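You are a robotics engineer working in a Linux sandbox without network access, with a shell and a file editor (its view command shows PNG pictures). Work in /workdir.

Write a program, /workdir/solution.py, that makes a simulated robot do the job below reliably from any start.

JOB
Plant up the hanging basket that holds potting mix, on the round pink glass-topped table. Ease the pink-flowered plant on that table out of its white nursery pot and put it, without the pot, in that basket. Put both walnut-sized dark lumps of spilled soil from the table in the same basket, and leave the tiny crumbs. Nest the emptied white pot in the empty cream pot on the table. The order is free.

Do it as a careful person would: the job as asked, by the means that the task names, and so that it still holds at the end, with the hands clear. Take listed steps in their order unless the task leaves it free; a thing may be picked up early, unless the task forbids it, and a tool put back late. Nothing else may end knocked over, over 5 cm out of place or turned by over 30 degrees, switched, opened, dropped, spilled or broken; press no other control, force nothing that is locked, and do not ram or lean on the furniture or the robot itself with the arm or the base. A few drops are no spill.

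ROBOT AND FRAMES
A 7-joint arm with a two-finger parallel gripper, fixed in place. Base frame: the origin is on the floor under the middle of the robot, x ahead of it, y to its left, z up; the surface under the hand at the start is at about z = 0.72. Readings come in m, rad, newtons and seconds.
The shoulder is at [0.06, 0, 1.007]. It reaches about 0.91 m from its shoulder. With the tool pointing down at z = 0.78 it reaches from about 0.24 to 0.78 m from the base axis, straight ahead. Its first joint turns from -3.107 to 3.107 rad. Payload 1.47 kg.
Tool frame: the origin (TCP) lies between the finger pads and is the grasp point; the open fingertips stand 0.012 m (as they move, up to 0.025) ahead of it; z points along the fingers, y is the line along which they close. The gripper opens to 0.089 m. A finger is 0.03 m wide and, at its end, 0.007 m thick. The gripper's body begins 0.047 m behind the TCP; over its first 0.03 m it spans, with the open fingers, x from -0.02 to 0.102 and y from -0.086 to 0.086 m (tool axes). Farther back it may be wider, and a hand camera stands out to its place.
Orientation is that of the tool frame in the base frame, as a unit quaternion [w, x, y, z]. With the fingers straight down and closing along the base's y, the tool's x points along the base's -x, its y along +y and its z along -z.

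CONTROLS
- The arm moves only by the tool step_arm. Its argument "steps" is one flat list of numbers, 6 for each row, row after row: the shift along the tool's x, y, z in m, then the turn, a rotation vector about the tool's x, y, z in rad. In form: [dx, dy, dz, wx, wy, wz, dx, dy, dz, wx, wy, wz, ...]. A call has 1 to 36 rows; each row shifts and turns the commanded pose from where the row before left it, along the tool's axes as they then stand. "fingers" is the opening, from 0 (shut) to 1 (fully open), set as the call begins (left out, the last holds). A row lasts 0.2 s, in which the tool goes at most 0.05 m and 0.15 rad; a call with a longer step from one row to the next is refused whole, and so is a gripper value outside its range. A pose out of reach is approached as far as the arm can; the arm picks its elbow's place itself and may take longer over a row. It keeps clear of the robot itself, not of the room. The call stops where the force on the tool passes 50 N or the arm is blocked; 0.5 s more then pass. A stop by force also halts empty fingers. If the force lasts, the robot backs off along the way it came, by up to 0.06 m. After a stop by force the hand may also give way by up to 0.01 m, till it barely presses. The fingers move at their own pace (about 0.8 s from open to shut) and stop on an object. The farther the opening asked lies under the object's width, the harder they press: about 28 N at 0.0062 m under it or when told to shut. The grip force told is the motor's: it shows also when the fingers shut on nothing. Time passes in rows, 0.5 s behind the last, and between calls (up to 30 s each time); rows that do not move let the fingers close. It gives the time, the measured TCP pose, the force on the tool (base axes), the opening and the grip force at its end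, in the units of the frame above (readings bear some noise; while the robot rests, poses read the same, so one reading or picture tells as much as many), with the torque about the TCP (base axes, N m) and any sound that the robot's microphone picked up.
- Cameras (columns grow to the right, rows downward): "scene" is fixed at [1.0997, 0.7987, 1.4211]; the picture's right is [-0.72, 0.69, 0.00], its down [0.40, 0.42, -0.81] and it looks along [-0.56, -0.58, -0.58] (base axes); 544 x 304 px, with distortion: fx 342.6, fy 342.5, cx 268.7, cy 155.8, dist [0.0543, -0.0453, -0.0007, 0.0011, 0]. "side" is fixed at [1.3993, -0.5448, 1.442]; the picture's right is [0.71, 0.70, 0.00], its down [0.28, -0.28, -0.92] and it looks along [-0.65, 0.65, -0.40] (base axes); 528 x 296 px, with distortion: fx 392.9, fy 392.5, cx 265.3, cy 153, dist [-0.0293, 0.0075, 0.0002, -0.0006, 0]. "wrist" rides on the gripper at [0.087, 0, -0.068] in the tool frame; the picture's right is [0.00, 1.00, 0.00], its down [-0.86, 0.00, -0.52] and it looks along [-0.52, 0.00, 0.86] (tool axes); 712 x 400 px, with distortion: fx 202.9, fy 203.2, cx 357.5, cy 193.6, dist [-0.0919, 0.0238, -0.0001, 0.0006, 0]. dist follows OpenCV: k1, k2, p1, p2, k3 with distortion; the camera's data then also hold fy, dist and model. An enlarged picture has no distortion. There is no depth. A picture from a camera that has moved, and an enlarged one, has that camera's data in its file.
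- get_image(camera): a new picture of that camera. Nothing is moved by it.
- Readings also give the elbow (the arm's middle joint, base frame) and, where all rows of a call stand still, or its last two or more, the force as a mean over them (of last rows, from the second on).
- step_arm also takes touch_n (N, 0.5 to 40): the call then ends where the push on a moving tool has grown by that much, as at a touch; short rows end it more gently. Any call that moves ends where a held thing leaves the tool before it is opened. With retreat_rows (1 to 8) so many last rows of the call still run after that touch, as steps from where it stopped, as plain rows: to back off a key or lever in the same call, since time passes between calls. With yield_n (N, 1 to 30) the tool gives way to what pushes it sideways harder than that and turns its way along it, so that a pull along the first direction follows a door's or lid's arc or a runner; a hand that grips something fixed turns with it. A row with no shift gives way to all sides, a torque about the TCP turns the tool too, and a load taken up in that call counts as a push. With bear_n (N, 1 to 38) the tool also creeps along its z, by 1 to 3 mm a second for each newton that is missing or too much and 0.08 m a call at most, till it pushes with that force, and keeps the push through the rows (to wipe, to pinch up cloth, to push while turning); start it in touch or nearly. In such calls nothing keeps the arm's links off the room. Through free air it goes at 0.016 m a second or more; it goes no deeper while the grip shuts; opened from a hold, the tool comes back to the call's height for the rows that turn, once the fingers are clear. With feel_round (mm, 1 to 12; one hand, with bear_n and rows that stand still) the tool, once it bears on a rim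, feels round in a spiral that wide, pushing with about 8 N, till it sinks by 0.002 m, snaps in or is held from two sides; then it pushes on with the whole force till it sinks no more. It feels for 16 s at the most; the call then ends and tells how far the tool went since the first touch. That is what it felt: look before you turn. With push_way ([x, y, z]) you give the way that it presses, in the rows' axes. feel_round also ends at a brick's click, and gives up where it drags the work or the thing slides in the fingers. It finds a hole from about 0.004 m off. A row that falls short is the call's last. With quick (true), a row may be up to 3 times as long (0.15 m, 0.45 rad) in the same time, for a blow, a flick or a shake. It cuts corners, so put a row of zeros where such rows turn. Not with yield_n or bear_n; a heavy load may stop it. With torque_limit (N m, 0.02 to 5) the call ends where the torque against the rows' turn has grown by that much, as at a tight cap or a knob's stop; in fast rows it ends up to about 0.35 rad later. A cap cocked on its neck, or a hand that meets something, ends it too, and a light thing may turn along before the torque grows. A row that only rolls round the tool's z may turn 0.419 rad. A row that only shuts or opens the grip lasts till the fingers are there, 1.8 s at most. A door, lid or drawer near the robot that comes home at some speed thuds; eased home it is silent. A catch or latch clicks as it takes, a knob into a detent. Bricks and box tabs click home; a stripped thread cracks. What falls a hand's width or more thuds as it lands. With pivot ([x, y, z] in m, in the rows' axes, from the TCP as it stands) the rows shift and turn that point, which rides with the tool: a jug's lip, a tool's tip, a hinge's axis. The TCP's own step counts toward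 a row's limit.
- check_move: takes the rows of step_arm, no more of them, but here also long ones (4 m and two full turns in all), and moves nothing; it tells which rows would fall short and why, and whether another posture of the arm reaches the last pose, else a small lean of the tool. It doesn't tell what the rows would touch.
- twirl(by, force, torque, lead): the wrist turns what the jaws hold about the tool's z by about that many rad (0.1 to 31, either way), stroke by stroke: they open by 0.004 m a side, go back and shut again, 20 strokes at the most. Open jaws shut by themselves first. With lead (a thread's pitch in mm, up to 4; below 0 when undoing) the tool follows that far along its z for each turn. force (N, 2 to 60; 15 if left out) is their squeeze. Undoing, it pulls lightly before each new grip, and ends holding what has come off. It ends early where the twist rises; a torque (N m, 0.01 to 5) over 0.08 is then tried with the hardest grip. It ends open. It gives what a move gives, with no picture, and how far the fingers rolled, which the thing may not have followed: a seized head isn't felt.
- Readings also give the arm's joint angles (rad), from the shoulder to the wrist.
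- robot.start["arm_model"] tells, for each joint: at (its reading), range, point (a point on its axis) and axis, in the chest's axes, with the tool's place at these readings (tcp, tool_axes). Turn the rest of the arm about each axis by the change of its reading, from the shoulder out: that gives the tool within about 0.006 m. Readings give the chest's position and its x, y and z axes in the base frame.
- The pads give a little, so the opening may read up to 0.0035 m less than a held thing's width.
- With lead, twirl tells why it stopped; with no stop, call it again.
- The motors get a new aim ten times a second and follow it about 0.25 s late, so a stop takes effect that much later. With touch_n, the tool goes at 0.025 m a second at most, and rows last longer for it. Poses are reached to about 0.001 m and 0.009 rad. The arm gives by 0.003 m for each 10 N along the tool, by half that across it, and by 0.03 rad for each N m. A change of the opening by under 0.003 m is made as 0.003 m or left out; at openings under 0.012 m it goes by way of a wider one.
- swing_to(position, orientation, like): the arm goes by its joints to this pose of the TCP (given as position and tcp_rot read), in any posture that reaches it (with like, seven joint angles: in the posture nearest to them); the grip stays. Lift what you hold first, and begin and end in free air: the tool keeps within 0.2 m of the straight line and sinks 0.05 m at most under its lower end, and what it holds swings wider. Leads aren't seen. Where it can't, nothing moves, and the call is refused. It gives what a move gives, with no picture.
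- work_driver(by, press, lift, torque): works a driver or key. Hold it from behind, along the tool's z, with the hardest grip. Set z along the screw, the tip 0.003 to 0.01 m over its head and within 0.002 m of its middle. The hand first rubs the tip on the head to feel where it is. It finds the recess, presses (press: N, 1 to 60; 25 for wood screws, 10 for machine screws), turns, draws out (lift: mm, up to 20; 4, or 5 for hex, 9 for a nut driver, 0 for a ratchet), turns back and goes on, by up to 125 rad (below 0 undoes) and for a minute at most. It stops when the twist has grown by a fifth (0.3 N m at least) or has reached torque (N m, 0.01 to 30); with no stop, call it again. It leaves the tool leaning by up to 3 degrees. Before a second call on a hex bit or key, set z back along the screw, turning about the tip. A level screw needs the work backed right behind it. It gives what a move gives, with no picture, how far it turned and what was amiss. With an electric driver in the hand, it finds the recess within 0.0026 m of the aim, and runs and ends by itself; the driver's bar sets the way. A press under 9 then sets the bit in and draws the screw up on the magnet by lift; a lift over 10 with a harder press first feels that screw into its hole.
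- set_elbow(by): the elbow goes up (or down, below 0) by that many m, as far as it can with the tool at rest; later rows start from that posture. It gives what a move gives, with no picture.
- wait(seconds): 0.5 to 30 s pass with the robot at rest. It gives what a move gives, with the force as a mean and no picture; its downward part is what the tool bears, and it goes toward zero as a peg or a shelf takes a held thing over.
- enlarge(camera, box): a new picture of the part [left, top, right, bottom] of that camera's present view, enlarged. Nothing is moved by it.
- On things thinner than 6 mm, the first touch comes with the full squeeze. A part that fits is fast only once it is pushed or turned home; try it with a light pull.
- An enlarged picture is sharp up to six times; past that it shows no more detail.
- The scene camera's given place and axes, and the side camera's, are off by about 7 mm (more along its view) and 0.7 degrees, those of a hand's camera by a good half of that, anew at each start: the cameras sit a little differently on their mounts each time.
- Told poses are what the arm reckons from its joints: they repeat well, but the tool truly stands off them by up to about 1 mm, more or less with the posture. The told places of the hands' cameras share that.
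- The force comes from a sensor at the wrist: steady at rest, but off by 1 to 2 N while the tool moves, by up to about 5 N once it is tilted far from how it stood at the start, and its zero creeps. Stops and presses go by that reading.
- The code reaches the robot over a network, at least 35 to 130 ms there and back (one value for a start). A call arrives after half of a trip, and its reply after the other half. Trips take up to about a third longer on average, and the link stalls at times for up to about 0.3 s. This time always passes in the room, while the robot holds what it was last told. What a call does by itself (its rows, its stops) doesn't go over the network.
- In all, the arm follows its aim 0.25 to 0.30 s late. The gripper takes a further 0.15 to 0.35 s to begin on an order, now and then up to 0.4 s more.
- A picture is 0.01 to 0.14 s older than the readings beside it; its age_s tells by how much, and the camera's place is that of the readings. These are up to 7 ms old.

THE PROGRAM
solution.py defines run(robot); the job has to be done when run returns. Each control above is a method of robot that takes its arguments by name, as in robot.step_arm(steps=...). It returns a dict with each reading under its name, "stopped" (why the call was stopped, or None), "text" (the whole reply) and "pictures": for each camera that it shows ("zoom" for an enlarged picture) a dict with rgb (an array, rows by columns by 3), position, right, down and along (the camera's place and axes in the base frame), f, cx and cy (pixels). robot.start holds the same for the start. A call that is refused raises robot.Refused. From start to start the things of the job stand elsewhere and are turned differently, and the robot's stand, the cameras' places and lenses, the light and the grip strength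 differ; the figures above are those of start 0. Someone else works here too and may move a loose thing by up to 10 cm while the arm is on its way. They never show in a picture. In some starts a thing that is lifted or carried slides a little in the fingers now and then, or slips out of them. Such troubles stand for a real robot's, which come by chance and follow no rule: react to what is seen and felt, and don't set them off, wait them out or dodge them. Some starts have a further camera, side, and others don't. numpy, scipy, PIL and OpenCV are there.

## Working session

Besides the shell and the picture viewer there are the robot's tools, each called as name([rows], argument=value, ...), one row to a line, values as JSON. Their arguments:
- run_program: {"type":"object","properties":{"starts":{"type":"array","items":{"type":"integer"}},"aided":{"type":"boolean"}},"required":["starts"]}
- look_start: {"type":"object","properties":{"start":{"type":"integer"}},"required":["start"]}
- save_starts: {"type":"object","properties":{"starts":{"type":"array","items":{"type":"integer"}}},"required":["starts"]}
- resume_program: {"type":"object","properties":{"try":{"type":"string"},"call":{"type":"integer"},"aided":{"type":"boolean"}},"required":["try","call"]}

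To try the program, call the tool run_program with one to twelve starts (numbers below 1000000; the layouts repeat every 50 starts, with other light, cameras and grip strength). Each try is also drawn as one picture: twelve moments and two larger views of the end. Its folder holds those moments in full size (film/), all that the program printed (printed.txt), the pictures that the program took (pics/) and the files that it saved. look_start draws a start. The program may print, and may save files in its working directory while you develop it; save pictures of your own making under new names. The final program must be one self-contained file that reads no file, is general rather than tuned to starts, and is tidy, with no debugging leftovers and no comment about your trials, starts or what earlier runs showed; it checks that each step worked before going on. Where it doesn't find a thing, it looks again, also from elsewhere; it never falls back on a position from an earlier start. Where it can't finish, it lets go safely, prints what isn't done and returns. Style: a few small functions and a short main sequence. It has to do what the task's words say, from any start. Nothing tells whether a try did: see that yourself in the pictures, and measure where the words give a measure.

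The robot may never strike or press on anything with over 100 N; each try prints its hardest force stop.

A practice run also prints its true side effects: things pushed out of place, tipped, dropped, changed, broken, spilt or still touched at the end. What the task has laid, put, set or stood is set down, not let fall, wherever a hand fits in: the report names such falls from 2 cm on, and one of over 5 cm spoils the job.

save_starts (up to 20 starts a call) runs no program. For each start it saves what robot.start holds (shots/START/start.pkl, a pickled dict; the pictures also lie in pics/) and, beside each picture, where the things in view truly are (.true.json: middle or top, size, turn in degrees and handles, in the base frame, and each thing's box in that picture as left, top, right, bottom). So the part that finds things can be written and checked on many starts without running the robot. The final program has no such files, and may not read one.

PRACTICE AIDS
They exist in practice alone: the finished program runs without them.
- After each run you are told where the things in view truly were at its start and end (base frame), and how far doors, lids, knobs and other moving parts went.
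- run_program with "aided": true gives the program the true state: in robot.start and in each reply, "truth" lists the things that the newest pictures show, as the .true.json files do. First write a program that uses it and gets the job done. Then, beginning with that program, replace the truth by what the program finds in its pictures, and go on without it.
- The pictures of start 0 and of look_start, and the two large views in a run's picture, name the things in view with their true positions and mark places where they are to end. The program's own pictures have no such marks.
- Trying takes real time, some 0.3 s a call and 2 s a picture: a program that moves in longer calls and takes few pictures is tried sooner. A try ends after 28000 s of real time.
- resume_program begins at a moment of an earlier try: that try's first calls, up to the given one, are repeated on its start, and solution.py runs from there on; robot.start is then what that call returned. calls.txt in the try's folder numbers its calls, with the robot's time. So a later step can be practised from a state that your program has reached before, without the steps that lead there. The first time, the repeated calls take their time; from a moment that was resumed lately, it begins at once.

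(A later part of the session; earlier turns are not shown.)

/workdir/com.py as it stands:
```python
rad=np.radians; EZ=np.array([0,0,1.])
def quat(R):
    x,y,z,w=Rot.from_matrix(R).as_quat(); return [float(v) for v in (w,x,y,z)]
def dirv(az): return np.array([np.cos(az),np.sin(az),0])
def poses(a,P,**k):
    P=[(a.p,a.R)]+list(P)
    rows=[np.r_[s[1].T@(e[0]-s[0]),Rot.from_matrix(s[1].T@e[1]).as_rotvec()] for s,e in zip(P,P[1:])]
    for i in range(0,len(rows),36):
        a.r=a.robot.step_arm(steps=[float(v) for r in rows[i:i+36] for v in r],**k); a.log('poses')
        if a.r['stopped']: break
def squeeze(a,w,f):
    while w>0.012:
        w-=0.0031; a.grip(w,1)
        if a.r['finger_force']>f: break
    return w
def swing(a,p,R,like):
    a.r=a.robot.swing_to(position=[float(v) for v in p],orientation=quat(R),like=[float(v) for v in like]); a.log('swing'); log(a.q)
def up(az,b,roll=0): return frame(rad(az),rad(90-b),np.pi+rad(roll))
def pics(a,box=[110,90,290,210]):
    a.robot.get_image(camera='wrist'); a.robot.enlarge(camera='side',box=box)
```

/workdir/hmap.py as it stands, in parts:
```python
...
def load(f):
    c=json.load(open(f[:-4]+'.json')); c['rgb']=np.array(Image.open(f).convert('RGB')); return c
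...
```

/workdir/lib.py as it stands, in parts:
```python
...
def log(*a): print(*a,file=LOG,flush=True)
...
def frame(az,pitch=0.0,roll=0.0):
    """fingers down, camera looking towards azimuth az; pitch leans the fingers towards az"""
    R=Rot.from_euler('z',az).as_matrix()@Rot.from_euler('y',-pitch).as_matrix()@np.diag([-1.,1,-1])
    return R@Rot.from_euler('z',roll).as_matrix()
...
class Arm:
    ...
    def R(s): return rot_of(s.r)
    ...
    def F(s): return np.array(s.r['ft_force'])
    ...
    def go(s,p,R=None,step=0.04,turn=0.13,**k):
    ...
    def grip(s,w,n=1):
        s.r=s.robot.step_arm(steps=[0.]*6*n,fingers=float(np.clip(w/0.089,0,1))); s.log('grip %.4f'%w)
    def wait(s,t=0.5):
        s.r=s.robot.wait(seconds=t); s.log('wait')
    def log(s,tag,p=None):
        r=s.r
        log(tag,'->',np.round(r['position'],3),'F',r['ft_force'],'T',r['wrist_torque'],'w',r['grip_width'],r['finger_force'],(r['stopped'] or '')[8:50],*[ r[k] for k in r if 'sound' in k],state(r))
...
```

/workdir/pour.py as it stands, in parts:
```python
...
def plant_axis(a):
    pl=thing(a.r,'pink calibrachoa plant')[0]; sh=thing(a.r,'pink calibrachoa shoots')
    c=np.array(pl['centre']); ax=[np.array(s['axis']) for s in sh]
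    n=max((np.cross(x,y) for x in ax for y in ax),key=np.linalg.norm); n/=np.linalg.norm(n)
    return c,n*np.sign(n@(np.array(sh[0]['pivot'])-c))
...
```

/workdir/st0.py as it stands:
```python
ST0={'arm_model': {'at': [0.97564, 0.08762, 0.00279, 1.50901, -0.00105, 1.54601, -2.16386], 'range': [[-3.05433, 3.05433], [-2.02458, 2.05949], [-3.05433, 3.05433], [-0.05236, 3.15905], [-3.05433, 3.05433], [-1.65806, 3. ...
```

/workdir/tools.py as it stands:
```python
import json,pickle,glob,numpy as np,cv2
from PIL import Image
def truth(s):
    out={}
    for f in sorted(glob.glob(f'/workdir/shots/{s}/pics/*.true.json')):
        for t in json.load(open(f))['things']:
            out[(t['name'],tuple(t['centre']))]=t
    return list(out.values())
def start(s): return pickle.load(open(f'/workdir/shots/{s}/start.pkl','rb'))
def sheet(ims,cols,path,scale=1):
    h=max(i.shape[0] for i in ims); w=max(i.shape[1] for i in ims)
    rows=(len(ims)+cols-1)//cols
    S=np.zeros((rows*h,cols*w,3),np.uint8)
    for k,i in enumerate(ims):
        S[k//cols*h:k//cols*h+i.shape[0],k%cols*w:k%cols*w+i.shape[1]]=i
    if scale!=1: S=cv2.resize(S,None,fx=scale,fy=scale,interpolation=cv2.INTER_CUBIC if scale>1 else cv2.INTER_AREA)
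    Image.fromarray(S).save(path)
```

resume_program(try="runs/053_start0", call=154, aided=true)

```text
start 0: the program ran to its end; ended at 278 s after 1 calls; force stops 0; side effects: pink main is still touched; pink main shoots2 is still touched; pink main shoots1 is still touched; picture: runs/054_start0/film.png
truly, at the start (base frame, m): pink calibrachoa plant middle [0.413, 0.158, 0.776], turned -45.0 degrees; planted hanging basket middle [0.679, 0.379, 0.798], turned -35.0 degrees; soil clod middle [0.441, -0.01, 0.736], turned 29.0 degrees; soil clod middle [0.57, 0.038, 0.732], turned -29.0 degrees; pink calibrachoa nursery pot middle [0.413, 0.158, 0.781], turned -165.0 degrees; spare nursery pot middle [0.707, 0.057, 0.781], turned -45.0 degrees; plant label middle [0.417, 0.374, 0.89], turned 51.0 degrees; plant food jar lid middle [0.395, 0.393, 0.88], turned -39.0 degrees; pink calibrachoa shoots middle [0.412, 0.221, 0.901], turned to 0.2 degrees (shut 0.0, open -50.0); plant food jar middle [0.395, 0.393, 0.803], turned -39.0 degrees; pink calibrachoa shoots middle [0.343, 0.167, 0.874], turned to 0.2 degrees (shut 0.0, open -50.0); pink calibrachoa shoots middle [0.473, 0.154, 0.904], turned to 0.1 degrees (shut 0.0, open -50.0); pink calibrachoa shoots middle [0.419, 0.096, 0.896], turned to 0.1 degrees (shut 0.0, open -50.0); basket hanger hook middle [0.481, 0.474, 0.723], turned 15.0 degrees
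truly, at the end (base frame, m): pink calibrachoa plant middle [0.698, 0.433, 0.848], turned -56.0 degrees; planted hanging basket middle [0.679, 0.379, 0.798], turned -35.0 degrees; soil clod middle [0.597, 0.397, 0.803], turned 40.0 degrees; soil clod middle [0.715, 0.291, 0.825], turned -19.0 degrees; pink calibrachoa nursery pot middle [0.707, 0.046, 0.816], turned 168.0 degrees; spare nursery pot middle [0.707, 0.046, 0.781], turned -42.0 degrees; pink calibrachoa shoots middle [0.652, 0.468, 0.959], turned to -13.8 degrees (shut 0.0, open -50.0); pink calibrachoa shoots middle [0.702, 0.39, 0.975], turned to -0.8 degrees (shut 0.0, open -50.0); pink calibrachoa shoots middle [0.768, 0.435, 0.97], turned to 0.9 degrees (shut 0.0, open -50.0); pink calibrachoa shoots middle [0.719, 0.513, 0.961], turned to 0.9 degrees (shut 0.0, open -50.0); basket hanger hook middle [0.481, 0.474, 0.723], turned 15.0 degrees; plant label middle [0.417, 0.374, 0.89], turned 51.0 degrees; plant food jar lid middle [0.395, 0.393, 0.88], turned -39.0 degrees; plant food jar middle [0.395, 0.393, 0.803], turned -39.0 degrees
truly, parts that move: pink calibrachoa shoots turns from 0 (shut) to -50 (open) degrees: 0.2 at the start, 0.2 to 0.2 on the way, 0.2 at the end; pink calibrachoa shoots turns from 0 (shut) to -50 (open) degrees: 0.2 at the start, 0.2 to 0.2 on the way, 0.2 at the end; pink calibrachoa shoots turns from 0 (shut) to -50 (open) degrees: 0.1 at the start, 0.1 to 0.1 on the way, 0.1 at the end; pink calibrachoa shoots turns from 0 (shut) to -50 (open) degrees: 0.1 at the start, 0.1 to 0.1 on the way, 0.1 at the end; pink calibrachoa shoots turns from 0 (shut) to -50 (open) degrees: -1.6 at the start, -1.6 to -1.6 on the way, -1.6 at the end; pink calibrachoa shoots turns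 from 0 (shut) to -50 (open) degrees: -9.4 at the start, -9.8 to -9.4 on the way, -9.8 at the end; pink calibrachoa shoots turns from 0 (shut) to -50 (open) degrees: -1.4 at the start, -1.4 to -1.4 on the way, -1.4 at the end; pink calibrachoa shoots turns from 0 (shut) to -50 (open) degrees: -6.6 at the start, -6.6 to -6.6 on the way, -6.6 at the end
```

resume_program(try="runs/053_start0", call=156, aided=true)

```text
start 0: the program ran to its end; ended at 281 s after 1 calls; force stops 0; side effects: pink main shoots1 is still touched; picture: runs/055_start0/film.png
truly, at the start (base frame, m): pink calibrachoa plant middle [0.413, 0.158, 0.776], turned -45.0 degrees; planted hanging basket middle [0.679, 0.379, 0.798], turned -35.0 degrees; soil clod middle [0.441, -0.01, 0.736], turned 29.0 degrees; soil clod middle [0.57, 0.038, 0.732], turned -29.0 degrees; pink calibrachoa nursery pot middle [0.413, 0.158, 0.781], turned -165.0 degrees; spare nursery pot middle [0.707, 0.057, 0.781], turned -45.0 degrees; plant label middle [0.417, 0.374, 0.89], turned 51.0 degrees; plant food jar lid middle [0.395, 0.393, 0.88], turned -39.0 degrees; pink calibrachoa shoots middle [0.412, 0.221, 0.901], turned to 0.2 degrees (shut 0.0, open -50.0); plant food jar middle [0.395, 0.393, 0.803], turned -39.0 degrees; pink calibrachoa shoots middle [0.343, 0.167, 0.874], turned to 0.2 degrees (shut 0.0, open -50.0); pink calibrachoa shoots middle [0.473, 0.154, 0.904], turned to 0.1 degrees (shut 0.0, open -50.0); pink calibrachoa shoots middle [0.419, 0.096, 0.896], turned to 0.1 degrees (shut 0.0, open -50.0); basket hanger hook middle [0.481, 0.474, 0.723], turned 15.0 degrees
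truly, at the end (base frame, m): pink calibrachoa plant middle [0.717, 0.451, 0.841], turned -48.0 degrees; planted hanging basket middle [0.679, 0.379, 0.798], turned -35.0 degrees; soil clod middle [0.597, 0.397, 0.803], turned 40.0 degrees; soil clod middle [0.715, 0.291, 0.825], turned -19.0 degrees; pink calibrachoa nursery pot middle [0.707, 0.046, 0.816], turned 168.0 degrees; spare nursery pot middle [0.707, 0.046, 0.781], turned -42.0 degrees; pink calibrachoa shoots middle [0.687, 0.518, 0.94], turned to -6.0 degrees (shut 0.0, open -50.0); pink calibrachoa shoots middle [0.758, 0.453, 0.969], turned to -0.4 degrees (shut 0.0, open -50.0); pink calibrachoa shoots middle [0.807, 0.501, 0.94], turned to -6.1 degrees (shut 0.0, open -50.0); pink calibrachoa shoots middle [0.756, 0.56, 0.923], turned to -5.9 degrees (shut 0.0, open -50.0); plant label middle [0.417, 0.374, 0.89], turned 51.0 degrees; plant food jar lid middle [0.395, 0.393, 0.88], turned -39.0 degrees; plant food jar middle [0.395, 0.393, 0.803], turned -39.0 degrees
truly, parts that move: pink calibrachoa shoots turns from 0 (shut) to -50 (open) degrees: 0.2 at the start, 0.2 to 0.2 on the way, 0.2 at the end; pink calibrachoa shoots turns from 0 (shut) to -50 (open) degrees: 0.2 at the start, 0.2 to 0.2 on the way, 0.2 at the end; pink calibrachoa shoots turns from 0 (shut) to -50 (open) degrees: 0.1 at the start, 0.1 to 0.1 on the way, 0.1 at the end; pink calibrachoa shoots turns from 0 (shut) to -50 (open) degrees: 0.1 at the start, 0.1 to 0.1 on the way, 0.1 at the end; pink calibrachoa shoots turns from 0 (shut) to -50 (open) degrees: -13.9 at the start, -13.9 to -13.9 on the way, -13.9 at the end; pink calibrachoa shoots turns from 0 (shut) to -50 (open) degrees: -1 at the start, -1 to -1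 on the way, -1 at the end; pink calibrachoa shoots turns from 0 (shut) to -50 (open) degrees: 0.9 at the start, 0.9 to 0.9 on the way, 0.9 at the end; pink calibrachoa shoots turns from 0 (shut) to -50 (open) degrees: 0.9 at the start, 0.9 to 0.9 on the way, 0.9 at the end
```

resume_program(try="runs/053_start0", call=159, aided=true)

```text
start 0: the program ran to its end; ended at 287 s after 1 calls; force stops 0; side effects: something was spilt; picture: runs/056_start0/film.png
truly, at the start (base frame, m): pink calibrachoa plant middle [0.413, 0.158, 0.776], turned -45.0 degrees; planted hanging basket middle [0.679, 0.379, 0.798], turned -35.0 degrees; soil clod middle [0.441, -0.01, 0.736], turned 29.0 degrees; soil clod middle [0.57, 0.038, 0.732], turned -29.0 degrees; pink calibrachoa nursery pot middle [0.413, 0.158, 0.781], turned -165.0 degrees; spare nursery pot middle [0.707, 0.057, 0.781], turned -45.0 degrees; plant label middle [0.417, 0.374, 0.89], turned 51.0 degrees; plant food jar lid middle [0.395, 0.393, 0.88], turned -39.0 degrees; pink calibrachoa shoots middle [0.412, 0.221, 0.901], turned to 0.2 degrees (shut 0.0, open -50.0); plant food jar middle [0.395, 0.393, 0.803], turned -39.0 degrees; pink calibrachoa shoots middle [0.343, 0.167, 0.874], turned to 0.2 degrees (shut 0.0, open -50.0); pink calibrachoa shoots middle [0.473, 0.154, 0.904], turned to 0.1 degrees (shut 0.0, open -50.0); pink calibrachoa shoots middle [0.419, 0.096, 0.896], turned to 0.1 degrees (shut 0.0, open -50.0); basket hanger hook middle [0.481, 0.474, 0.723], turned 15.0 degrees
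truly, at the end (base frame, m): pink calibrachoa plant middle [0.719, 0.45, 0.84], turned -46.0 degrees; planted hanging basket middle [0.679, 0.379, 0.798], turned -35.0 degrees; soil clod middle [0.597, 0.397, 0.803], turned 39.0 degrees; soil clod middle [0.715, 0.291, 0.825], turned -19.0 degrees; pink calibrachoa nursery pot middle [0.707, 0.046, 0.816], turned 168.0 degrees; spare nursery pot middle [0.707, 0.046, 0.781], turned -42.0 degrees; pink calibrachoa shoots middle [0.764, 0.45, 0.967], turned to -0.4 degrees (shut 0.0, open -50.0); pink calibrachoa shoots middle [0.684, 0.511, 0.939], turned to -0.4 degrees (shut 0.0, open -50.0); pink calibrachoa shoots middle [0.81, 0.501, 0.939], turned to -6.8 degrees (shut 0.0, open -50.0); pink calibrachoa shoots middle [0.757, 0.558, 0.923], turned to -5.4 degrees (shut 0.0, open -50.0); plant label middle [0.417, 0.374, 0.89], turned 51.0 degrees; plant food jar lid middle [0.395, 0.393, 0.88], turned -39.0 degrees; plant food jar middle [0.395, 0.393, 0.803], turned -39.0 degrees
truly, parts that move: pink calibrachoa shoots turns from 0 (shut) to -50 (open) degrees: 0.2 at the start, 0.2 to 0.2 on the way, 0.2 at the end; pink calibrachoa shoots turns from 0 (shut) to -50 (open) degrees: 0.2 at the start, 0.2 to 0.2 on the way, 0.2 at the end; pink calibrachoa shoots turns from 0 (shut) to -50 (open) degrees: 0.1 at the start, 0.1 to 0.1 on the way, 0.1 at the end; pink calibrachoa shoots turns from 0 (shut) to -50 (open) degrees: 0.1 at the start, 0.1 to 0.1 on the way, 0.1 at the end; pink calibrachoa shoots turns from 0 (shut) to -50 (open) degrees: -13.9 at the start, -13.9 to -13.9 on the way, -13.9 at the end; pink calibrachoa shoots turns from 0 (shut) to -50 (open) degrees: -1 at the start, -1 to -1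 on the way, -1 at the end; pink calibrachoa shoots turns from 0 (shut) to -50 (open) degrees: 0.9 at the start, 0.9 to 0.9 on the way, 0.9 at the end; pink calibrachoa shoots turns from 0 (shut) to -50 (open) degrees: 0.9 at the start, 0.9 to 0.9 on the way, 0.9 at the end
```

resume_program(try="runs/053_start0", call=161, aided=true)

```text
start 0: the program ran to its end; ended at 290 s after 1 calls; force stops 0; side effects: something was spilt; picture: runs/057_start0/film.png
truly, at the start (base frame, m): pink calibrachoa plant middle [0.413, 0.158, 0.776], turned -45.0 degrees; planted hanging basket middle [0.679, 0.379, 0.798], turned -35.0 degrees; soil clod middle [0.441, -0.01, 0.736], turned 29.0 degrees; soil clod middle [0.57, 0.038, 0.732], turned -29.0 degrees; pink calibrachoa nursery pot middle [0.413, 0.158, 0.781], turned -165.0 degrees; spare nursery pot middle [0.707, 0.057, 0.781], turned -45.0 degrees; plant label middle [0.417, 0.374, 0.89], turned 51.0 degrees; plant food jar lid middle [0.395, 0.393, 0.88], turned -39.0 degrees; pink calibrachoa shoots middle [0.412, 0.221, 0.901], turned to 0.2 degrees (shut 0.0, open -50.0); plant food jar middle [0.395, 0.393, 0.803], turned -39.0 degrees; pink calibrachoa shoots middle [0.343, 0.167, 0.874], turned to 0.2 degrees (shut 0.0, open -50.0); pink calibrachoa shoots middle [0.473, 0.154, 0.904], turned to 0.1 degrees (shut 0.0, open -50.0); pink calibrachoa shoots middle [0.419, 0.096, 0.896], turned to 0.1 degrees (shut 0.0, open -50.0); basket hanger hook middle [0.481, 0.474, 0.723], turned 15.0 degrees
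truly, at the end (base frame, m): pink calibrachoa plant middle [0.72, 0.449, 0.84], turned -45.0 degrees; planted hanging basket middle [0.679, 0.378, 0.798], turned -35.0 degrees; soil clod middle [0.596, 0.396, 0.803], turned 39.0 degrees; soil clod middle [0.715, 0.29, 0.825], turned -19.0 degrees; pink calibrachoa nursery pot middle [0.707, 0.046, 0.816], turned 168.0 degrees; spare nursery pot middle [0.707, 0.046, 0.781], turned -42.0 degrees; pink calibrachoa shoots middle [0.767, 0.449, 0.967], turned to -0.4 degrees (shut 0.0, open -50.0); pink calibrachoa shoots middle [0.685, 0.509, 0.939], turned to -0.4 degrees (shut 0.0, open -50.0); plant label middle [0.417, 0.374, 0.89], turned 51.0 degrees; pink calibrachoa shoots middle [0.811, 0.5, 0.938], turned to -6.9 degrees (shut 0.0, open -50.0); plant food jar lid middle [0.395, 0.393, 0.88], turned -39.0 degrees; pink calibrachoa shoots middle [0.758, 0.558, 0.923], turned to -5.1 degrees (shut 0.0, open -50.0); plant food jar middle [0.395, 0.393, 0.803], turned -39.0 degrees
truly, parts that move: pink calibrachoa shoots turns from 0 (shut) to -50 (open) degrees: 0.2 at the start, 0.2 to 0.2 on the way, 0.2 at the end; pink calibrachoa shoots turns from 0 (shut) to -50 (open) degrees: 0.2 at the start, 0.2 to 0.2 on the way, 0.2 at the end; pink calibrachoa shoots turns from 0 (shut) to -50 (open) degrees: 0.1 at the start, 0.1 to 0.1 on the way, 0.1 at the end; pink calibrachoa shoots turns from 0 (shut) to -50 (open) degrees: 0.1 at the start, 0.1 to 0.1 on the way, 0.1 at the end; pink calibrachoa shoots turns from 0 (shut) to -50 (open) degrees: -0.4 at the start, -0.4 to -0.4 on the way, -0.4 at the end; pink calibrachoa shoots turns from 0 (shut) to -50 (open) degrees: -0.4 at the start, -0.4 to -0.4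 on the way, -0.4 at the end; pink calibrachoa shoots turns from 0 (shut) to -50 (open) degrees: -6.8 at the start, -6.8 to -6.8 on the way, -6.8 at the end; pink calibrachoa shoots turns from 0 (shut) to -50 (open) degrees: -5.4 at the start, -5.4 to -5.4 on the way, -5.4 at the end
```

```bash
cd /workdir; cat > solution.py <<'E'
def run(robot):
    robot.wait(seconds=2)
    robot.get_image(camera='wrist')
    robot.enlarge(camera='side',box=[220,90,400,210])
    robot.enlarge(camera='scene',box=[160,110,380,260])
E
```

```text
(no output)
```

resume_program(try="runs/053_start0", call=157, aided=true)

```text
start 0: the program ran to its end; ended at 283 s after 4 calls; force stops 0; side effects: pink main shoots1 is still touched; picture: runs/058_start0/film.png
truly, at the start (base frame, m): pink calibrachoa plant middle [0.413, 0.158, 0.776], turned -45.0 degrees; planted hanging basket middle [0.679, 0.379, 0.798], turned -35.0 degrees; soil clod middle [0.441, -0.01, 0.736], turned 29.0 degrees; soil clod middle [0.57, 0.038, 0.732], turned -29.0 degrees; pink calibrachoa nursery pot middle [0.413, 0.158, 0.781], turned -165.0 degrees; spare nursery pot middle [0.707, 0.057, 0.781], turned -45.0 degrees; plant label middle [0.417, 0.374, 0.89], turned 51.0 degrees; plant food jar lid middle [0.395, 0.393, 0.88], turned -39.0 degrees; pink calibrachoa shoots middle [0.412, 0.221, 0.901], turned to 0.2 degrees (shut 0.0, open -50.0); plant food jar middle [0.395, 0.393, 0.803], turned -39.0 degrees; pink calibrachoa shoots middle [0.343, 0.167, 0.874], turned to 0.2 degrees (shut 0.0, open -50.0); pink calibrachoa shoots middle [0.473, 0.154, 0.904], turned to 0.1 degrees (shut 0.0, open -50.0); pink calibrachoa shoots middle [0.419, 0.096, 0.896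], turned to 0.1 degrees (shut 0.0, open -50.0); basket hanger hook middle [0.481, 0.474, 0.723], turned 15.0 degrees
truly, at the end (base frame, m): pink calibrachoa plant middle [0.719, 0.45, 0.841], turned -47.0 degrees; planted hanging basket middle [0.679, 0.379, 0.798], turned -35.0 degrees; soil clod middle [0.597, 0.397, 0.803], turned 39.0 degrees; soil clod middle [0.715, 0.291, 0.825], turned -18.0 degrees; pink calibrachoa nursery pot middle [0.707, 0.046, 0.816], turned 168.0 degrees; spare nursery pot middle [0.707, 0.046, 0.781], turned -42.0 degrees; pink calibrachoa shoots middle [0.684, 0.513, 0.939], turned to -1.8 degrees (shut 0.0, open -50.0); pink calibrachoa shoots middle [0.761, 0.451, 0.968], turned to -0.4 degrees (shut 0.0, open -50.0); pink calibrachoa shoots middle [0.808, 0.501, 0.939], turned to -6.5 degrees (shut 0.0, open -50.0); pink calibrachoa shoots middle [0.756, 0.559, 0.923], turned to -5.5 degrees (shut 0.0, open -50.0); plant label middle [0.417, 0.374, 0.89], turned 51.0 degrees; plant food jar lid middle [0.395, 0.393, 0.88], turned -39.0 degrees; plant food jar middle [0.395, 0.393, 0.803], turned -39.0 degrees; soil crumb middle [0.322, 0.209, 0.724], turned -45.0 degrees; soil crumb middle [0.341, 0.168, 0.725], turned -45.0 degrees
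truly, parts that move: pink calibrachoa shoots turns from 0 (shut) to -50 (open) degrees: 0.2 at the start, 0.2 to 0.2 on the way, 0.2 at the end; pink calibrachoa shoots turns from 0 (shut) to -50 (open) degrees: 0.2 at the start, 0.2 to 0.2 on the way, 0.2 at the end; pink calibrachoa shoots turns from 0 (shut) to -50 (open) degrees: 0.1 at the start, 0.1 to 0.1 on the way, 0.1 at the end; pink calibrachoa shoots turns from 0 (shut) to -50 (open) degrees: 0.1 at the start, 0.1 to 0.1 on the way, 0.1 at the end; pink calibrachoa shoots turns from 0 (shut) to -50 (open) degrees: -13.9 at the start, -13.9 to -13.9 on the way, -13.9 at the end; pink calibrachoa shoots turns from 0 (shut) to -50 (open) degrees: -1 at the start, -1 to -1 on the way, -1 at the end; pink calibrachoa shoots turns from 0 (shut) to -50 (open) degrees: 0.9 at the start, 0.9 to 0.9 on the way, 0.9 at the end; pink calibrachoa shoots turns from 0 (shut) to -50 (open) degrees: 0.9 at the start, 0.9 to 0.9 on the way, 0.9 at the end
```

resume_program(try="runs/053_start0", call=158, aided=true)

```text
start 0: the program ran to its end; ended at 285 s after 4 calls; force stops 0; side effects: none; picture: runs/059_start0/film.png
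truly, at the start (base frame, m): pink calibrachoa plant middle [0.413, 0.158, 0.776], turned -45.0 degrees; planted hanging basket middle [0.679, 0.379, 0.798], turned -35.0 degrees; soil clod middle [0.441, -0.01, 0.736], turned 29.0 degrees; soil clod middle [0.57, 0.038, 0.732], turned -29.0 degrees; pink calibrachoa nursery pot middle [0.413, 0.158, 0.781], turned -165.0 degrees; spare nursery pot middle [0.707, 0.057, 0.781], turned -45.0 degrees; plant label middle [0.417, 0.374, 0.89], turned 51.0 degrees; plant food jar lid middle [0.395, 0.393, 0.88], turned -39.0 degrees; pink calibrachoa shoots middle [0.412, 0.221, 0.901], turned to 0.2 degrees (shut 0.0, open -50.0); plant food jar middle [0.395, 0.393, 0.803], turned -39.0 degrees; pink calibrachoa shoots middle [0.343, 0.167, 0.874], turned to 0.2 degrees (shut 0.0, open -50.0); pink calibrachoa shoots middle [0.473, 0.154, 0.904], turned to 0.1 degrees (shut 0.0, open -50.0); pink calibrachoa shoots middle [0.419, 0.096, 0.896], turned to 0.1 degrees (shut 0.0, open -50.0); basket hanger hook middle [0.481, 0.474, 0.723], turned 15.0 degrees
truly, at the end (base frame, m): pink calibrachoa plant middle [0.719, 0.45, 0.84], turned -46.0 degrees; planted hanging basket middle [0.679, 0.379, 0.798], turned -35.0 degrees; soil clod middle [0.597, 0.397, 0.803], turned 39.0 degrees; soil clod middle [0.715, 0.291, 0.825], turned -18.0 degrees; pink calibrachoa nursery pot middle [0.707, 0.046, 0.816], turned 168.0 degrees; spare nursery pot middle [0.707, 0.046, 0.781], turned -42.0 degrees; pink calibrachoa shoots middle [0.764, 0.45, 0.967], turned to -0.4 degrees (shut 0.0, open -50.0); pink calibrachoa shoots middle [0.684, 0.511, 0.939], turned to -0.4 degrees (shut 0.0, open -50.0); pink calibrachoa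 shoots middle [0.81, 0.501, 0.939], turned to -6.8 degrees (shut 0.0, open -50.0); pink calibrachoa shoots middle [0.757, 0.558, 0.923], turned to -5.4 degrees (shut 0.0, open -50.0); plant label middle [0.417, 0.374, 0.89], turned 51.0 degrees; plant food jar lid middle [0.395, 0.393, 0.88], turned -39.0 degrees; plant food jar middle [0.395, 0.393, 0.803], turned -39.0 degrees; soil crumb middle [0.322, 0.209, 0.724], turned -45.0 degrees; soil crumb middle [0.341, 0.168, 0.725], turned -45.0 degrees
truly, parts that move: pink calibrachoa shoots turns from 0 (shut) to -50 (open) degrees: 0.2 at the start, 0.2 to 0.2 on the way, 0.2 at the end; pink calibrachoa shoots turns from 0 (shut) to -50 (open) degrees: 0.2 at the start, 0.2 to 0.2 on the way, 0.2 at the end; pink calibrachoa shoots turns from 0 (shut) to -50 (open) degrees: 0.1 at the start, 0.1 to 0.1 on the way, 0.1 at the end; pink calibrachoa shoots turns from 0 (shut) to -50 (open) degrees: 0.1 at the start, 0.1 to 0.1 on the way, 0.1 at the end; pink calibrachoa shoots turns from 0 (shut) to -50 (open) degrees: -13.9 at the start, -13.9 to -13.9 on the way, -13.9 at the end; pink calibrachoa shoots turns from 0 (shut) to -50 (open) degrees: -1 at the start, -1 to -1 on the way, -1 at the end; pink calibrachoa shoots turns from 0 (shut) to -50 (open) degrees: 0.9 at the start, 0.9 to 0.9 on the way, 0.9 at the end; pink calibrachoa shoots turns from 0 (shut) to -50 (open) degrees: 0.9 at the start, 0.9 to 0.9 on the way, 0.9 at the end
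```

```bash
cd /workdir; ls runs/059_start0/pics | tail; cat pics.py
```

```text
201_wrist.json
201_wrist.png
202_zoom.json
202_zoom.png
203_zoom.json
203_zoom.png
import sys
from tools import *
d=sys.argv[1]; pat=sys.argv[2] if len(sys.argv)>2 else '*'; cols=int(sys.argv[3]) if len(sys.argv)>3 else 2; sc=float(sys.argv[4]) if len(sys.argv)>4 else 1
fs=[f for f in sorted(glob.glob(f'/workdir/runs/{d}/pics/{pat}.png')) if '/000_' not in f]
print([f.split('/')[-1] for f in fs])
sheet([np.array(Image.open(f).convert('RGB')) for f in fs],cols,'/workdir/v/p.png',sc)
```

resume_program(try="runs/053_start0", call=159, aided=true)

```text
start 0: the program ran to its end; ended at 287 s after 4 calls; force stops 0; side effects: something was spilt; picture: runs/060_start0/film.png
truly, at the start (base frame, m): pink calibrachoa plant middle [0.413, 0.158, 0.776], turned -45.0 degrees; planted hanging basket middle [0.679, 0.379, 0.798], turned -35.0 degrees; soil clod middle [0.441, -0.01, 0.736], turned 29.0 degrees; soil clod middle [0.57, 0.038, 0.732], turned -29.0 degrees; pink calibrachoa nursery pot middle [0.413, 0.158, 0.781], turned -165.0 degrees; spare nursery pot middle [0.707, 0.057, 0.781], turned -45.0 degrees; plant label middle [0.417, 0.374, 0.89], turned 51.0 degrees; plant food jar lid middle [0.395, 0.393, 0.88], turned -39.0 degrees; pink calibrachoa shoots middle [0.412, 0.221, 0.901], turned to 0.2 degrees (shut 0.0, open -50.0); plant food jar middle [0.395, 0.393, 0.803], turned -39.0 degrees; pink calibrachoa shoots middle [0.343, 0.167, 0.874], turned to 0.2 degrees (shut 0.0, open -50.0); pink calibrachoa shoots middle [0.473, 0.154, 0.904], turned to 0.1 degrees (shut 0.0, open -50.0); pink calibrachoa shoots middle [0.419, 0.096,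 0.896], turned to 0.1 degrees (shut 0.0, open -50.0); basket hanger hook middle [0.481, 0.474, 0.723], turned 15.0 degrees
truly, at the end (base frame, m): pink calibrachoa plant middle [0.719, 0.45, 0.84], turned -46.0 degrees; planted hanging basket middle [0.679, 0.379, 0.798], turned -35.0 degrees; soil clod middle [0.597, 0.397, 0.803], turned 39.0 degrees; soil clod middle [0.715, 0.291, 0.825], turned -19.0 degrees; pink calibrachoa nursery pot middle [0.707, 0.046, 0.816], turned 168.0 degrees; spare nursery pot middle [0.707, 0.046, 0.781], turned -42.0 degrees; pink calibrachoa shoots middle [0.764, 0.45, 0.967], turned to -0.4 degrees (shut 0.0, open -50.0); pink calibrachoa shoots middle [0.684, 0.511, 0.939], turned to -0.4 degrees (shut 0.0, open -50.0); pink calibrachoa shoots middle [0.81, 0.501, 0.939], turned to -6.8 degrees (shut 0.0, open -50.0); pink calibrachoa shoots middle [0.757, 0.558, 0.923], turned to -5.4 degrees (shut 0.0, open -50.0); plant label middle [0.417, 0.374, 0.89], turned 51.0 degrees; plant food jar lid middle [0.395, 0.393, 0.88], turned -39.0 degrees; plant food jar middle [0.395, 0.393, 0.803], turned -39.0 degrees; soil crumb middle [0.341, 0.168, 0.725], turned -45.0 degrees; soil crumb middle [0.322, 0.209, 0.724], turned -45.0 degrees
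truly, parts that move: pink calibrachoa shoots turns from 0 (shut) to -50 (open) degrees: 0.2 at the start, 0.2 to 0.2 on the way, 0.2 at the end; pink calibrachoa shoots turns from 0 (shut) to -50 (open) degrees: 0.2 at the start, 0.2 to 0.2 on the way, 0.2 at the end; pink calibrachoa shoots turns from 0 (shut) to -50 (open) degrees: 0.1 at the start, 0.1 to 0.1 on the way, 0.1 at the end; pink calibrachoa shoots turns from 0 (shut) to -50 (open) degrees: 0.1 at the start, 0.1 to 0.1 on the way, 0.1 at the end; pink calibrachoa shoots turns from 0 (shut) to -50 (open) degrees: -0.4 at the start, -0.4 to -0.4 on the way, -0.4 at the end; pink calibrachoa shoots turns from 0 (shut) to -50 (open) degrees: -0.4 at the start, -0.4 to -0.4 on the way, -0.4 at the end; pink calibrachoa shoots turns from 0 (shut) to -50 (open) degrees: -6.8 at the start, -6.8 to -6.8 on the way, -6.8 at the end; pink calibrachoa shoots turns from 0 (shut) to -50 (open) degrees: -5.4 at the start, -5.4 to -5.4 on the way, -5.4 at the end
```

```bash
cd /workdir; ls runs/060_start0/pics; python3 - <<'E'
from tools import *
fs=sorted(glob.glob('runs/059_start0/pics/*.png'))[-3:]+sorted(glob.glob('runs/060_start0/pics/*.png'))[-3:]
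fs=[fs[i] for i in (0,3,1,4,2,5)]
print([Image.open(f).size for f in fs])
sheet([np.array(Image.open(f).convert('RGB')) for f in fs],2,'/workdir/v/p.png',1)
E
```

```text
204_wrist.json
204_wrist.png
205_zoom.json
205_zoom.png
206_zoom.json
206_zoom.png
[(712, 400), (712, 400), (528, 296), (528, 296), (544, 307), (544, 307)]
```

View /workdir/v/p.png

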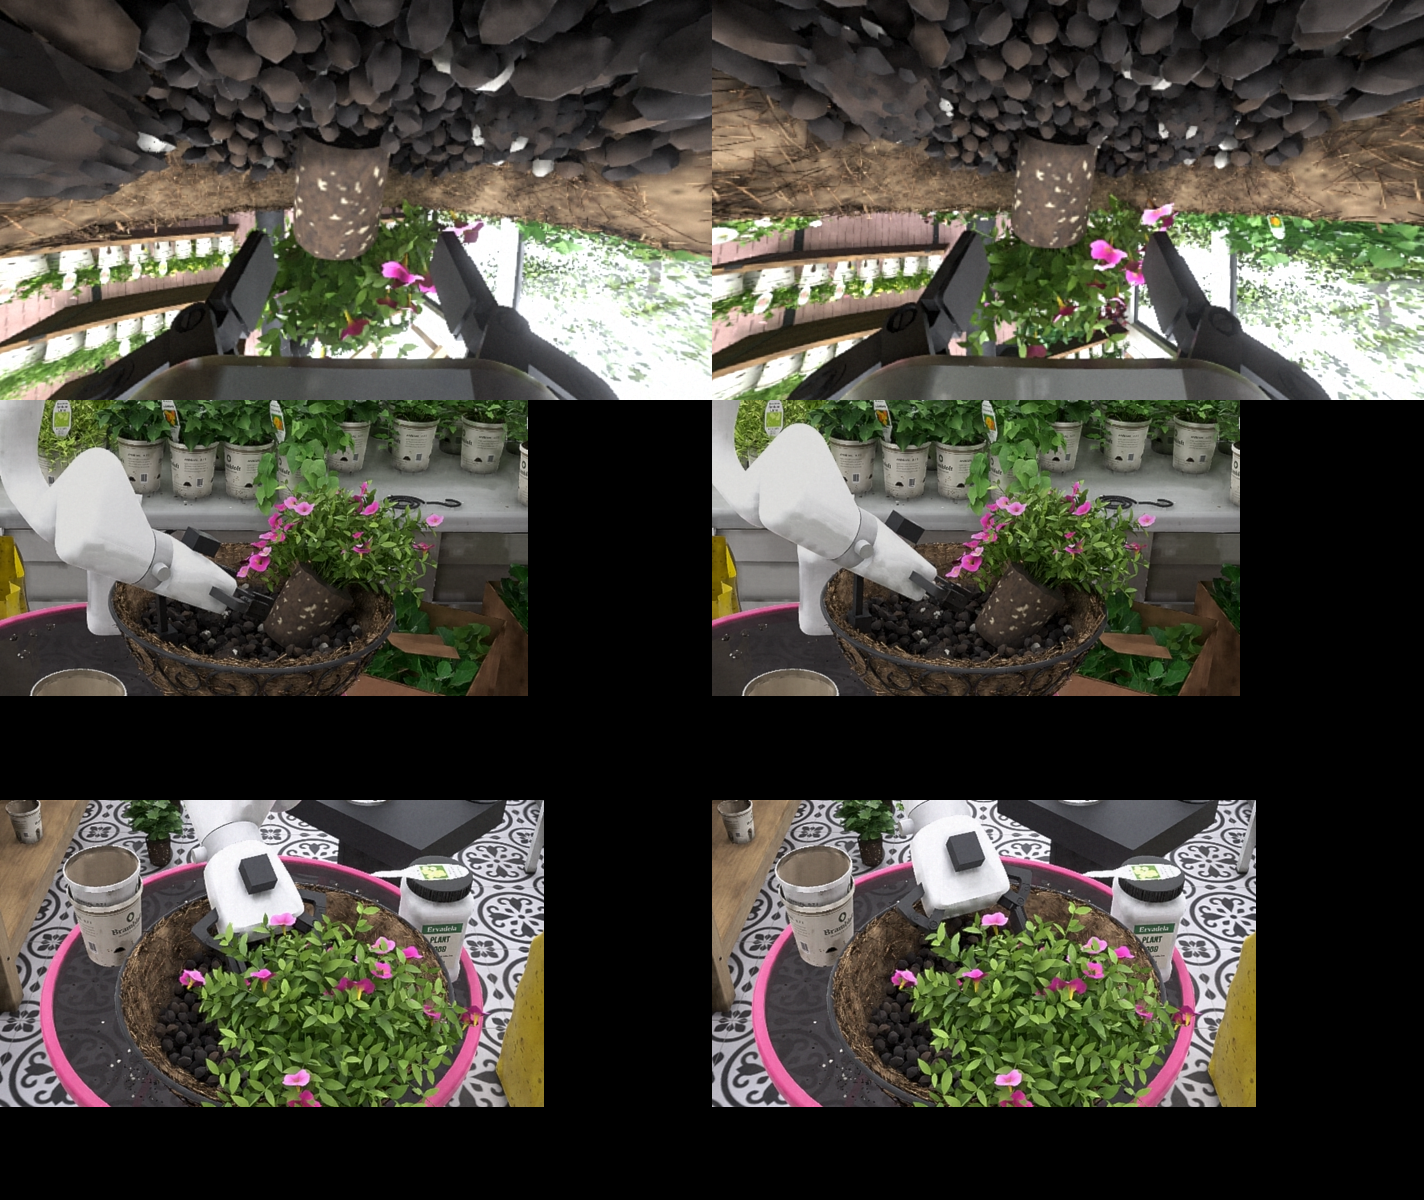

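```bash
cd /workdir; cat > e41.py <<'E'
def run(robot):
    a=Arm(robot); u=dirv(rad(70)); p=a.p
    for r,z,b in ((0.005,0.006,25),(0.015,0.015,33),(0.035,0.035,42),(0.06,0.07,48),(0.09,0.12,50),(0.12,0.2,55)):
        a.go(p-r*u+[0,0,z],frame(rad(70),rad(90-b)),step=0.007,turn=0.05)
    a.wait(20)
E
cat lib.py st0.py trial2.py com.py pour.py ball.py e41.py > solution.py
```

```text
(no output)
```

resume_program(try="runs/053_start0", call=156, aided=true)

```text
start 0: the program ran to its end; ended at 312 s after 7 calls; force stops 0; side effects: none; picture: runs/061_start0/film.png
truly, at the start (base frame, m): pink calibrachoa plant middle [0.413, 0.158, 0.776], turned -45.0 degrees; planted hanging basket middle [0.679, 0.379, 0.798], turned -35.0 degrees; soil clod middle [0.441, -0.01, 0.736], turned 29.0 degrees; soil clod middle [0.57, 0.038, 0.732], turned -29.0 degrees; pink calibrachoa nursery pot middle [0.413, 0.158, 0.781], turned -165.0 degrees; spare nursery pot middle [0.707, 0.057, 0.781], turned -45.0 degrees; plant label middle [0.417, 0.374, 0.89], turned 51.0 degrees; plant food jar lid middle [0.395, 0.393, 0.88], turned -39.0 degrees; pink calibrachoa shoots middle [0.412, 0.221, 0.901], turned to 0.2 degrees (shut 0.0, open -50.0); plant food jar middle [0.395, 0.393, 0.803], turned -39.0 degrees; pink calibrachoa shoots middle [0.343, 0.167, 0.874], turned to 0.2 degrees (shut 0.0, open -50.0); pink calibrachoa shoots middle [0.473, 0.154, 0.904], turned to 0.1 degrees (shut 0.0, open -50.0); pink calibrachoa shoots middle [0.419, 0.096, 0.896], turned to 0.1 degrees (shut 0.0, open -50.0); basket hanger hook middle [0.481, 0.474, 0.723], turned 15.0 degrees
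truly, at the end (base frame, m): pink calibrachoa plant middle [0.719, 0.45, 0.841], turned -47.0 degrees; planted hanging basket middle [0.679, 0.379, 0.798], turned -35.0 degrees; soil clod middle [0.596, 0.397, 0.803], turned 39.0 degrees; soil clod middle [0.715, 0.291, 0.825], turned -19.0 degrees; pink calibrachoa nursery pot middle [0.707, 0.046, 0.816], turned 168.0 degrees; spare nursery pot middle [0.707, 0.046, 0.781], turned -42.0 degrees; pink calibrachoa shoots middle [0.763, 0.449, 0.968], turned to -0.4 degrees (shut 0.0, open -50.0); pink calibrachoa shoots middle [0.683, 0.511, 0.938], turned to -0.5 degrees (shut 0.0, open -50.0); pink calibrachoa shoots middle [0.809, 0.5, 0.939], turned to -6.6 degrees (shut 0.0, open -50.0); pink calibrachoa shoots middle [0.757, 0.558, 0.923], turned to -5.3 degrees (shut 0.0, open -50.0); plant label middle [0.417, 0.374, 0.89], turned 51.0 degrees; plant food jar lid middle [0.395, 0.393, 0.88], turned -39.0 degrees; plant food jar middle [0.395, 0.393, 0.803], turned -39.0 degrees
truly, parts that move: pink calibrachoa shoots turns from 0 (shut) to -50 (open) degrees: 0.2 at the start, 0.2 to 0.2 on the way, 0.2 at the end; pink calibrachoa shoots turns from 0 (shut) to -50 (open) degrees: 0.2 at the start, 0.2 to 0.2 on the way, 0.2 at the end; pink calibrachoa shoots turns from 0 (shut) to -50 (open) degrees: 0.1 at the start, 0.1 to 0.1 on the way, 0.1 at the end; pink calibrachoa shoots turns from 0 (shut) to -50 (open) degrees: 0.1 at the start, 0.1 to 0.1 on the way, 0.1 at the end; pink calibrachoa shoots turns from 0 (shut) to -50 (open) degrees: -13.9 at the start, -13.9 to -13.9 on the way, -13.9 at the end; pink calibrachoa shoots turns from 0 (shut) to -50 (open) degrees: -1 at the start, -1 to -1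 on the way, -1 at the end; pink calibrachoa shoots turns from 0 (shut) to -50 (open) degrees: 0.9 at the start, 0.9 to 0.9 on the way, 0.9 at the end; pink calibrachoa shoots turns from 0 (shut) to -50 (open) degrees: 0.9 at the start, 0.9 to 0.9 on the way, 0.9 at the end
```

```bash
cd /workdir; cut -c1-200 runs/061_start0/log.txt; python3 -c "
import json
for t in json.load(open('shots/0/pics/000_side.true.json')) if True else []: print(t)
" 2>&1 | cut -c1-300 | head -20
```

```text
go -> [0.694 0.42  0.863] F [1.2, 1.8, -0.8] T [-0.05, 0.04, 0.01] w 0.0887 0.1  | pl [0.717, 0.451, 0.841] y-48 t34 pot [0.707, 0.046, 0.816] t1 sh -6.0 -5.8 -6.5 -0.4
go -> [0.692 0.412 0.876] F [1.8, 2.0, -0.9] T [-0.09, 0.08, 0.03] w 0.0887 0.0  | pl [0.716, 0.451, 0.841] y-48 t33 pot [0.707, 0.046, 0.816] t1 sh -5.5 -5.8 -7.6 -0.4
go -> [0.685 0.392 0.895] F [1.2, 2.0, -0.7] T [-0.17, 0.09, 0.01] w 0.0887 0.1  | pl [0.716, 0.451, 0.841] y-49 t33 pot [0.707, 0.046, 0.816] t1 sh -5.2 -5.8 -7.2 -0.4
go -> [0.675 0.369 0.931] F [0.8, 1.5, -0.8] T [-0.09, 0.07, 0.01] w 0.0887 0.1  | pl [0.719, 0.45, 0.841] y-47 t33 pot [0.707, 0.046, 0.816] t1 sh -6.5 -5.3 -0.5 -0.4
go -> [0.666 0.34  0.98 ] F [1.0, 1.3, -0.5] T [-0.1, 0.1, 0.03] w 0.0887 0.1  | pl [0.719, 0.45, 0.841] y-47 t33 pot [0.707, 0.046, 0.816] t1 sh -6.6 -5.3 -0.5 -0.4
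go -> [0.657 0.312 1.06 ] F [0.7, 1.4, -0.8] T [-0.13, 0.07, 0.0] w 0.0887 0.0  | pl [0.719, 0.45, 0.841] y-47 t33 pot [0.707, 0.046, 0.816] t1 sh -6.6 -5.3 -0.5 -0.4
wait -> [0.656 0.313 1.06 ] F [0.7, 1.5, -0.6] T [-0.14, 0.07, 0.0] w 0.0887 0.0  | pl [0.719, 0.45, 0.841] y-47 t33 pot [0.707, 0.046, 0.816] t1 sh -6.6 -5.3 -0.5 -0.4
time_s
things
```

```bash
cd /workdir
cat > place.py <<'E'
def place(a,B,az,off,th,press,ex):
    a.robot.get_image(camera='side'); a.wait()
    c,A=plant_axis(a); At=a.R.T@A; ot=a.R.T@(c-0.0525*A-a.p)
    beta=np.degrees(np.arctan2(-At[2],-At[0])); log('inhand',ot,At,beta)
    u=dirv(rad(az)); R=frame(rad(az),rad(90-beta-th))
    T=np.r_[(B+off*u)[:2],0.87]
    a.go(T+[0,0,0.03]-R@ot,R,step=0.02); a.go(T-[0,0,0.02]-R@ot,R,step=0.01); log(a.q)
    F0=a.F[2]
    for i in range(16):
        a.go(a.p-[0,0,0.005],R,step=0.003)
        if a.F[2]-F0>press: break
    p=a.p; a.grip(0.089); a.wait()
    for r,z,b in ex:
        a.go(p-r*u+[0,0,z],frame(rad(az),rad(90-b-beta-th)),step=0.007,turn=0.05)
    a.wait(3); a.robot.enlarge(camera='side',box=[220,70,420,210])
EX=((0.02,0.002,0),(0.04,0.008,5),(0.055,0.025,15),(0.075,0.06,25),(0.1,0.11,32),(0.13,0.2,38))
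E
cat > e42.py <<'E'
def run(robot):
    a=Arm(robot); B=np.array([0.679,0.379,0.72])
    place(a,B,70,0.11,0,5,EX)
E
cat lib.py st0.py trial2.py com.py pour.py ball.py place.py e42.py > solution.py
```

```text
(no output)
```

resume_program(try="runs/053_start0", call=144, aided=true)

```text
start 0: the program ran to its end; ended at 309 s after 30 calls; force stops 0; side effects: none; picture: runs/062_start0/film.png
truly, at the start (base frame, m): pink calibrachoa plant middle [0.413, 0.158, 0.776], turned -45.0 degrees; planted hanging basket middle [0.679, 0.379, 0.798], turned -35.0 degrees; soil clod middle [0.441, -0.01, 0.736], turned 29.0 degrees; soil clod middle [0.57, 0.038, 0.732], turned -29.0 degrees; pink calibrachoa nursery pot middle [0.413, 0.158, 0.781], turned -165.0 degrees; spare nursery pot middle [0.707, 0.057, 0.781], turned -45.0 degrees; plant label middle [0.417, 0.374, 0.89], turned 51.0 degrees; plant food jar lid middle [0.395, 0.393, 0.88], turned -39.0 degrees; pink calibrachoa shoots middle [0.412, 0.221, 0.901], turned to 0.2 degrees (shut 0.0, open -50.0); plant food jar middle [0.395, 0.393, 0.803], turned -39.0 degrees; pink calibrachoa shoots middle [0.343, 0.167, 0.874], turned to 0.2 degrees (shut 0.0, open -50.0); pink calibrachoa shoots middle [0.473, 0.154, 0.904], turned to 0.1 degrees (shut 0.0, open -50.0); pink calibrachoa shoots middle [0.419, 0.096, 0.896], turned to 0.1 degrees (shut 0.0, open -50.0); basket hanger hook middle [0.481, 0.474, 0.723], turned 15.0 degrees
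truly, at the end (base frame, m): pink calibrachoa plant middle [0.506, 0.063, 0.77], turned -47.0 degrees; planted hanging basket middle [0.679, 0.379, 0.798], turned -35.0 degrees; soil clod middle [0.597, 0.397, 0.803], turned 40.0 degrees; soil clod middle [0.715, 0.291, 0.825], turned -19.0 degrees; pink calibrachoa nursery pot middle [0.72, 0.039, 0.817], turned 173.0 degrees; spare nursery pot middle [0.719, 0.038, 0.782], turned -37.0 degrees
truly, parts that move: pink calibrachoa shoots turns from 0 (shut) to -50 (open) degrees: 0.2 at the start, 0.2 to 0.2 on the way, 0.2 at the end; pink calibrachoa shoots turns from 0 (shut) to -50 (open) degrees: 0.2 at the start, 0.2 to 0.2 on the way, 0.2 at the end; pink calibrachoa shoots turns from 0 (shut) to -50 (open) degrees: 0.1 at the start, 0.1 to 0.1 on the way, 0.1 at the end; pink calibrachoa shoots turns from 0 (shut) to -50 (open) degrees: 0.1 at the start, 0.1 to 0.1 on the way, 0.1 at the end; pink calibrachoa shoots turns from 0 (shut) to -50 (open) degrees: -1.6 at the start, -1.6 to -1.6 on the way, -1.6 at the end; pink calibrachoa shoots turns from 0 (shut) to -50 (open) degrees: -9.4 at the start, -9.8 to -9.4 on the way, -9.8 at the end; pink calibrachoa shoots turns from 0 (shut) to -50 (open) degrees: -1.4 at the start, -1.4 to -1.4 on the way, -1.4 at the end; pink calibrachoa shoots turns from 0 (shut) to -50 (open) degrees: -6.6 at the start, -6.6 to -6.6 on the way, -6.6 at the end
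```

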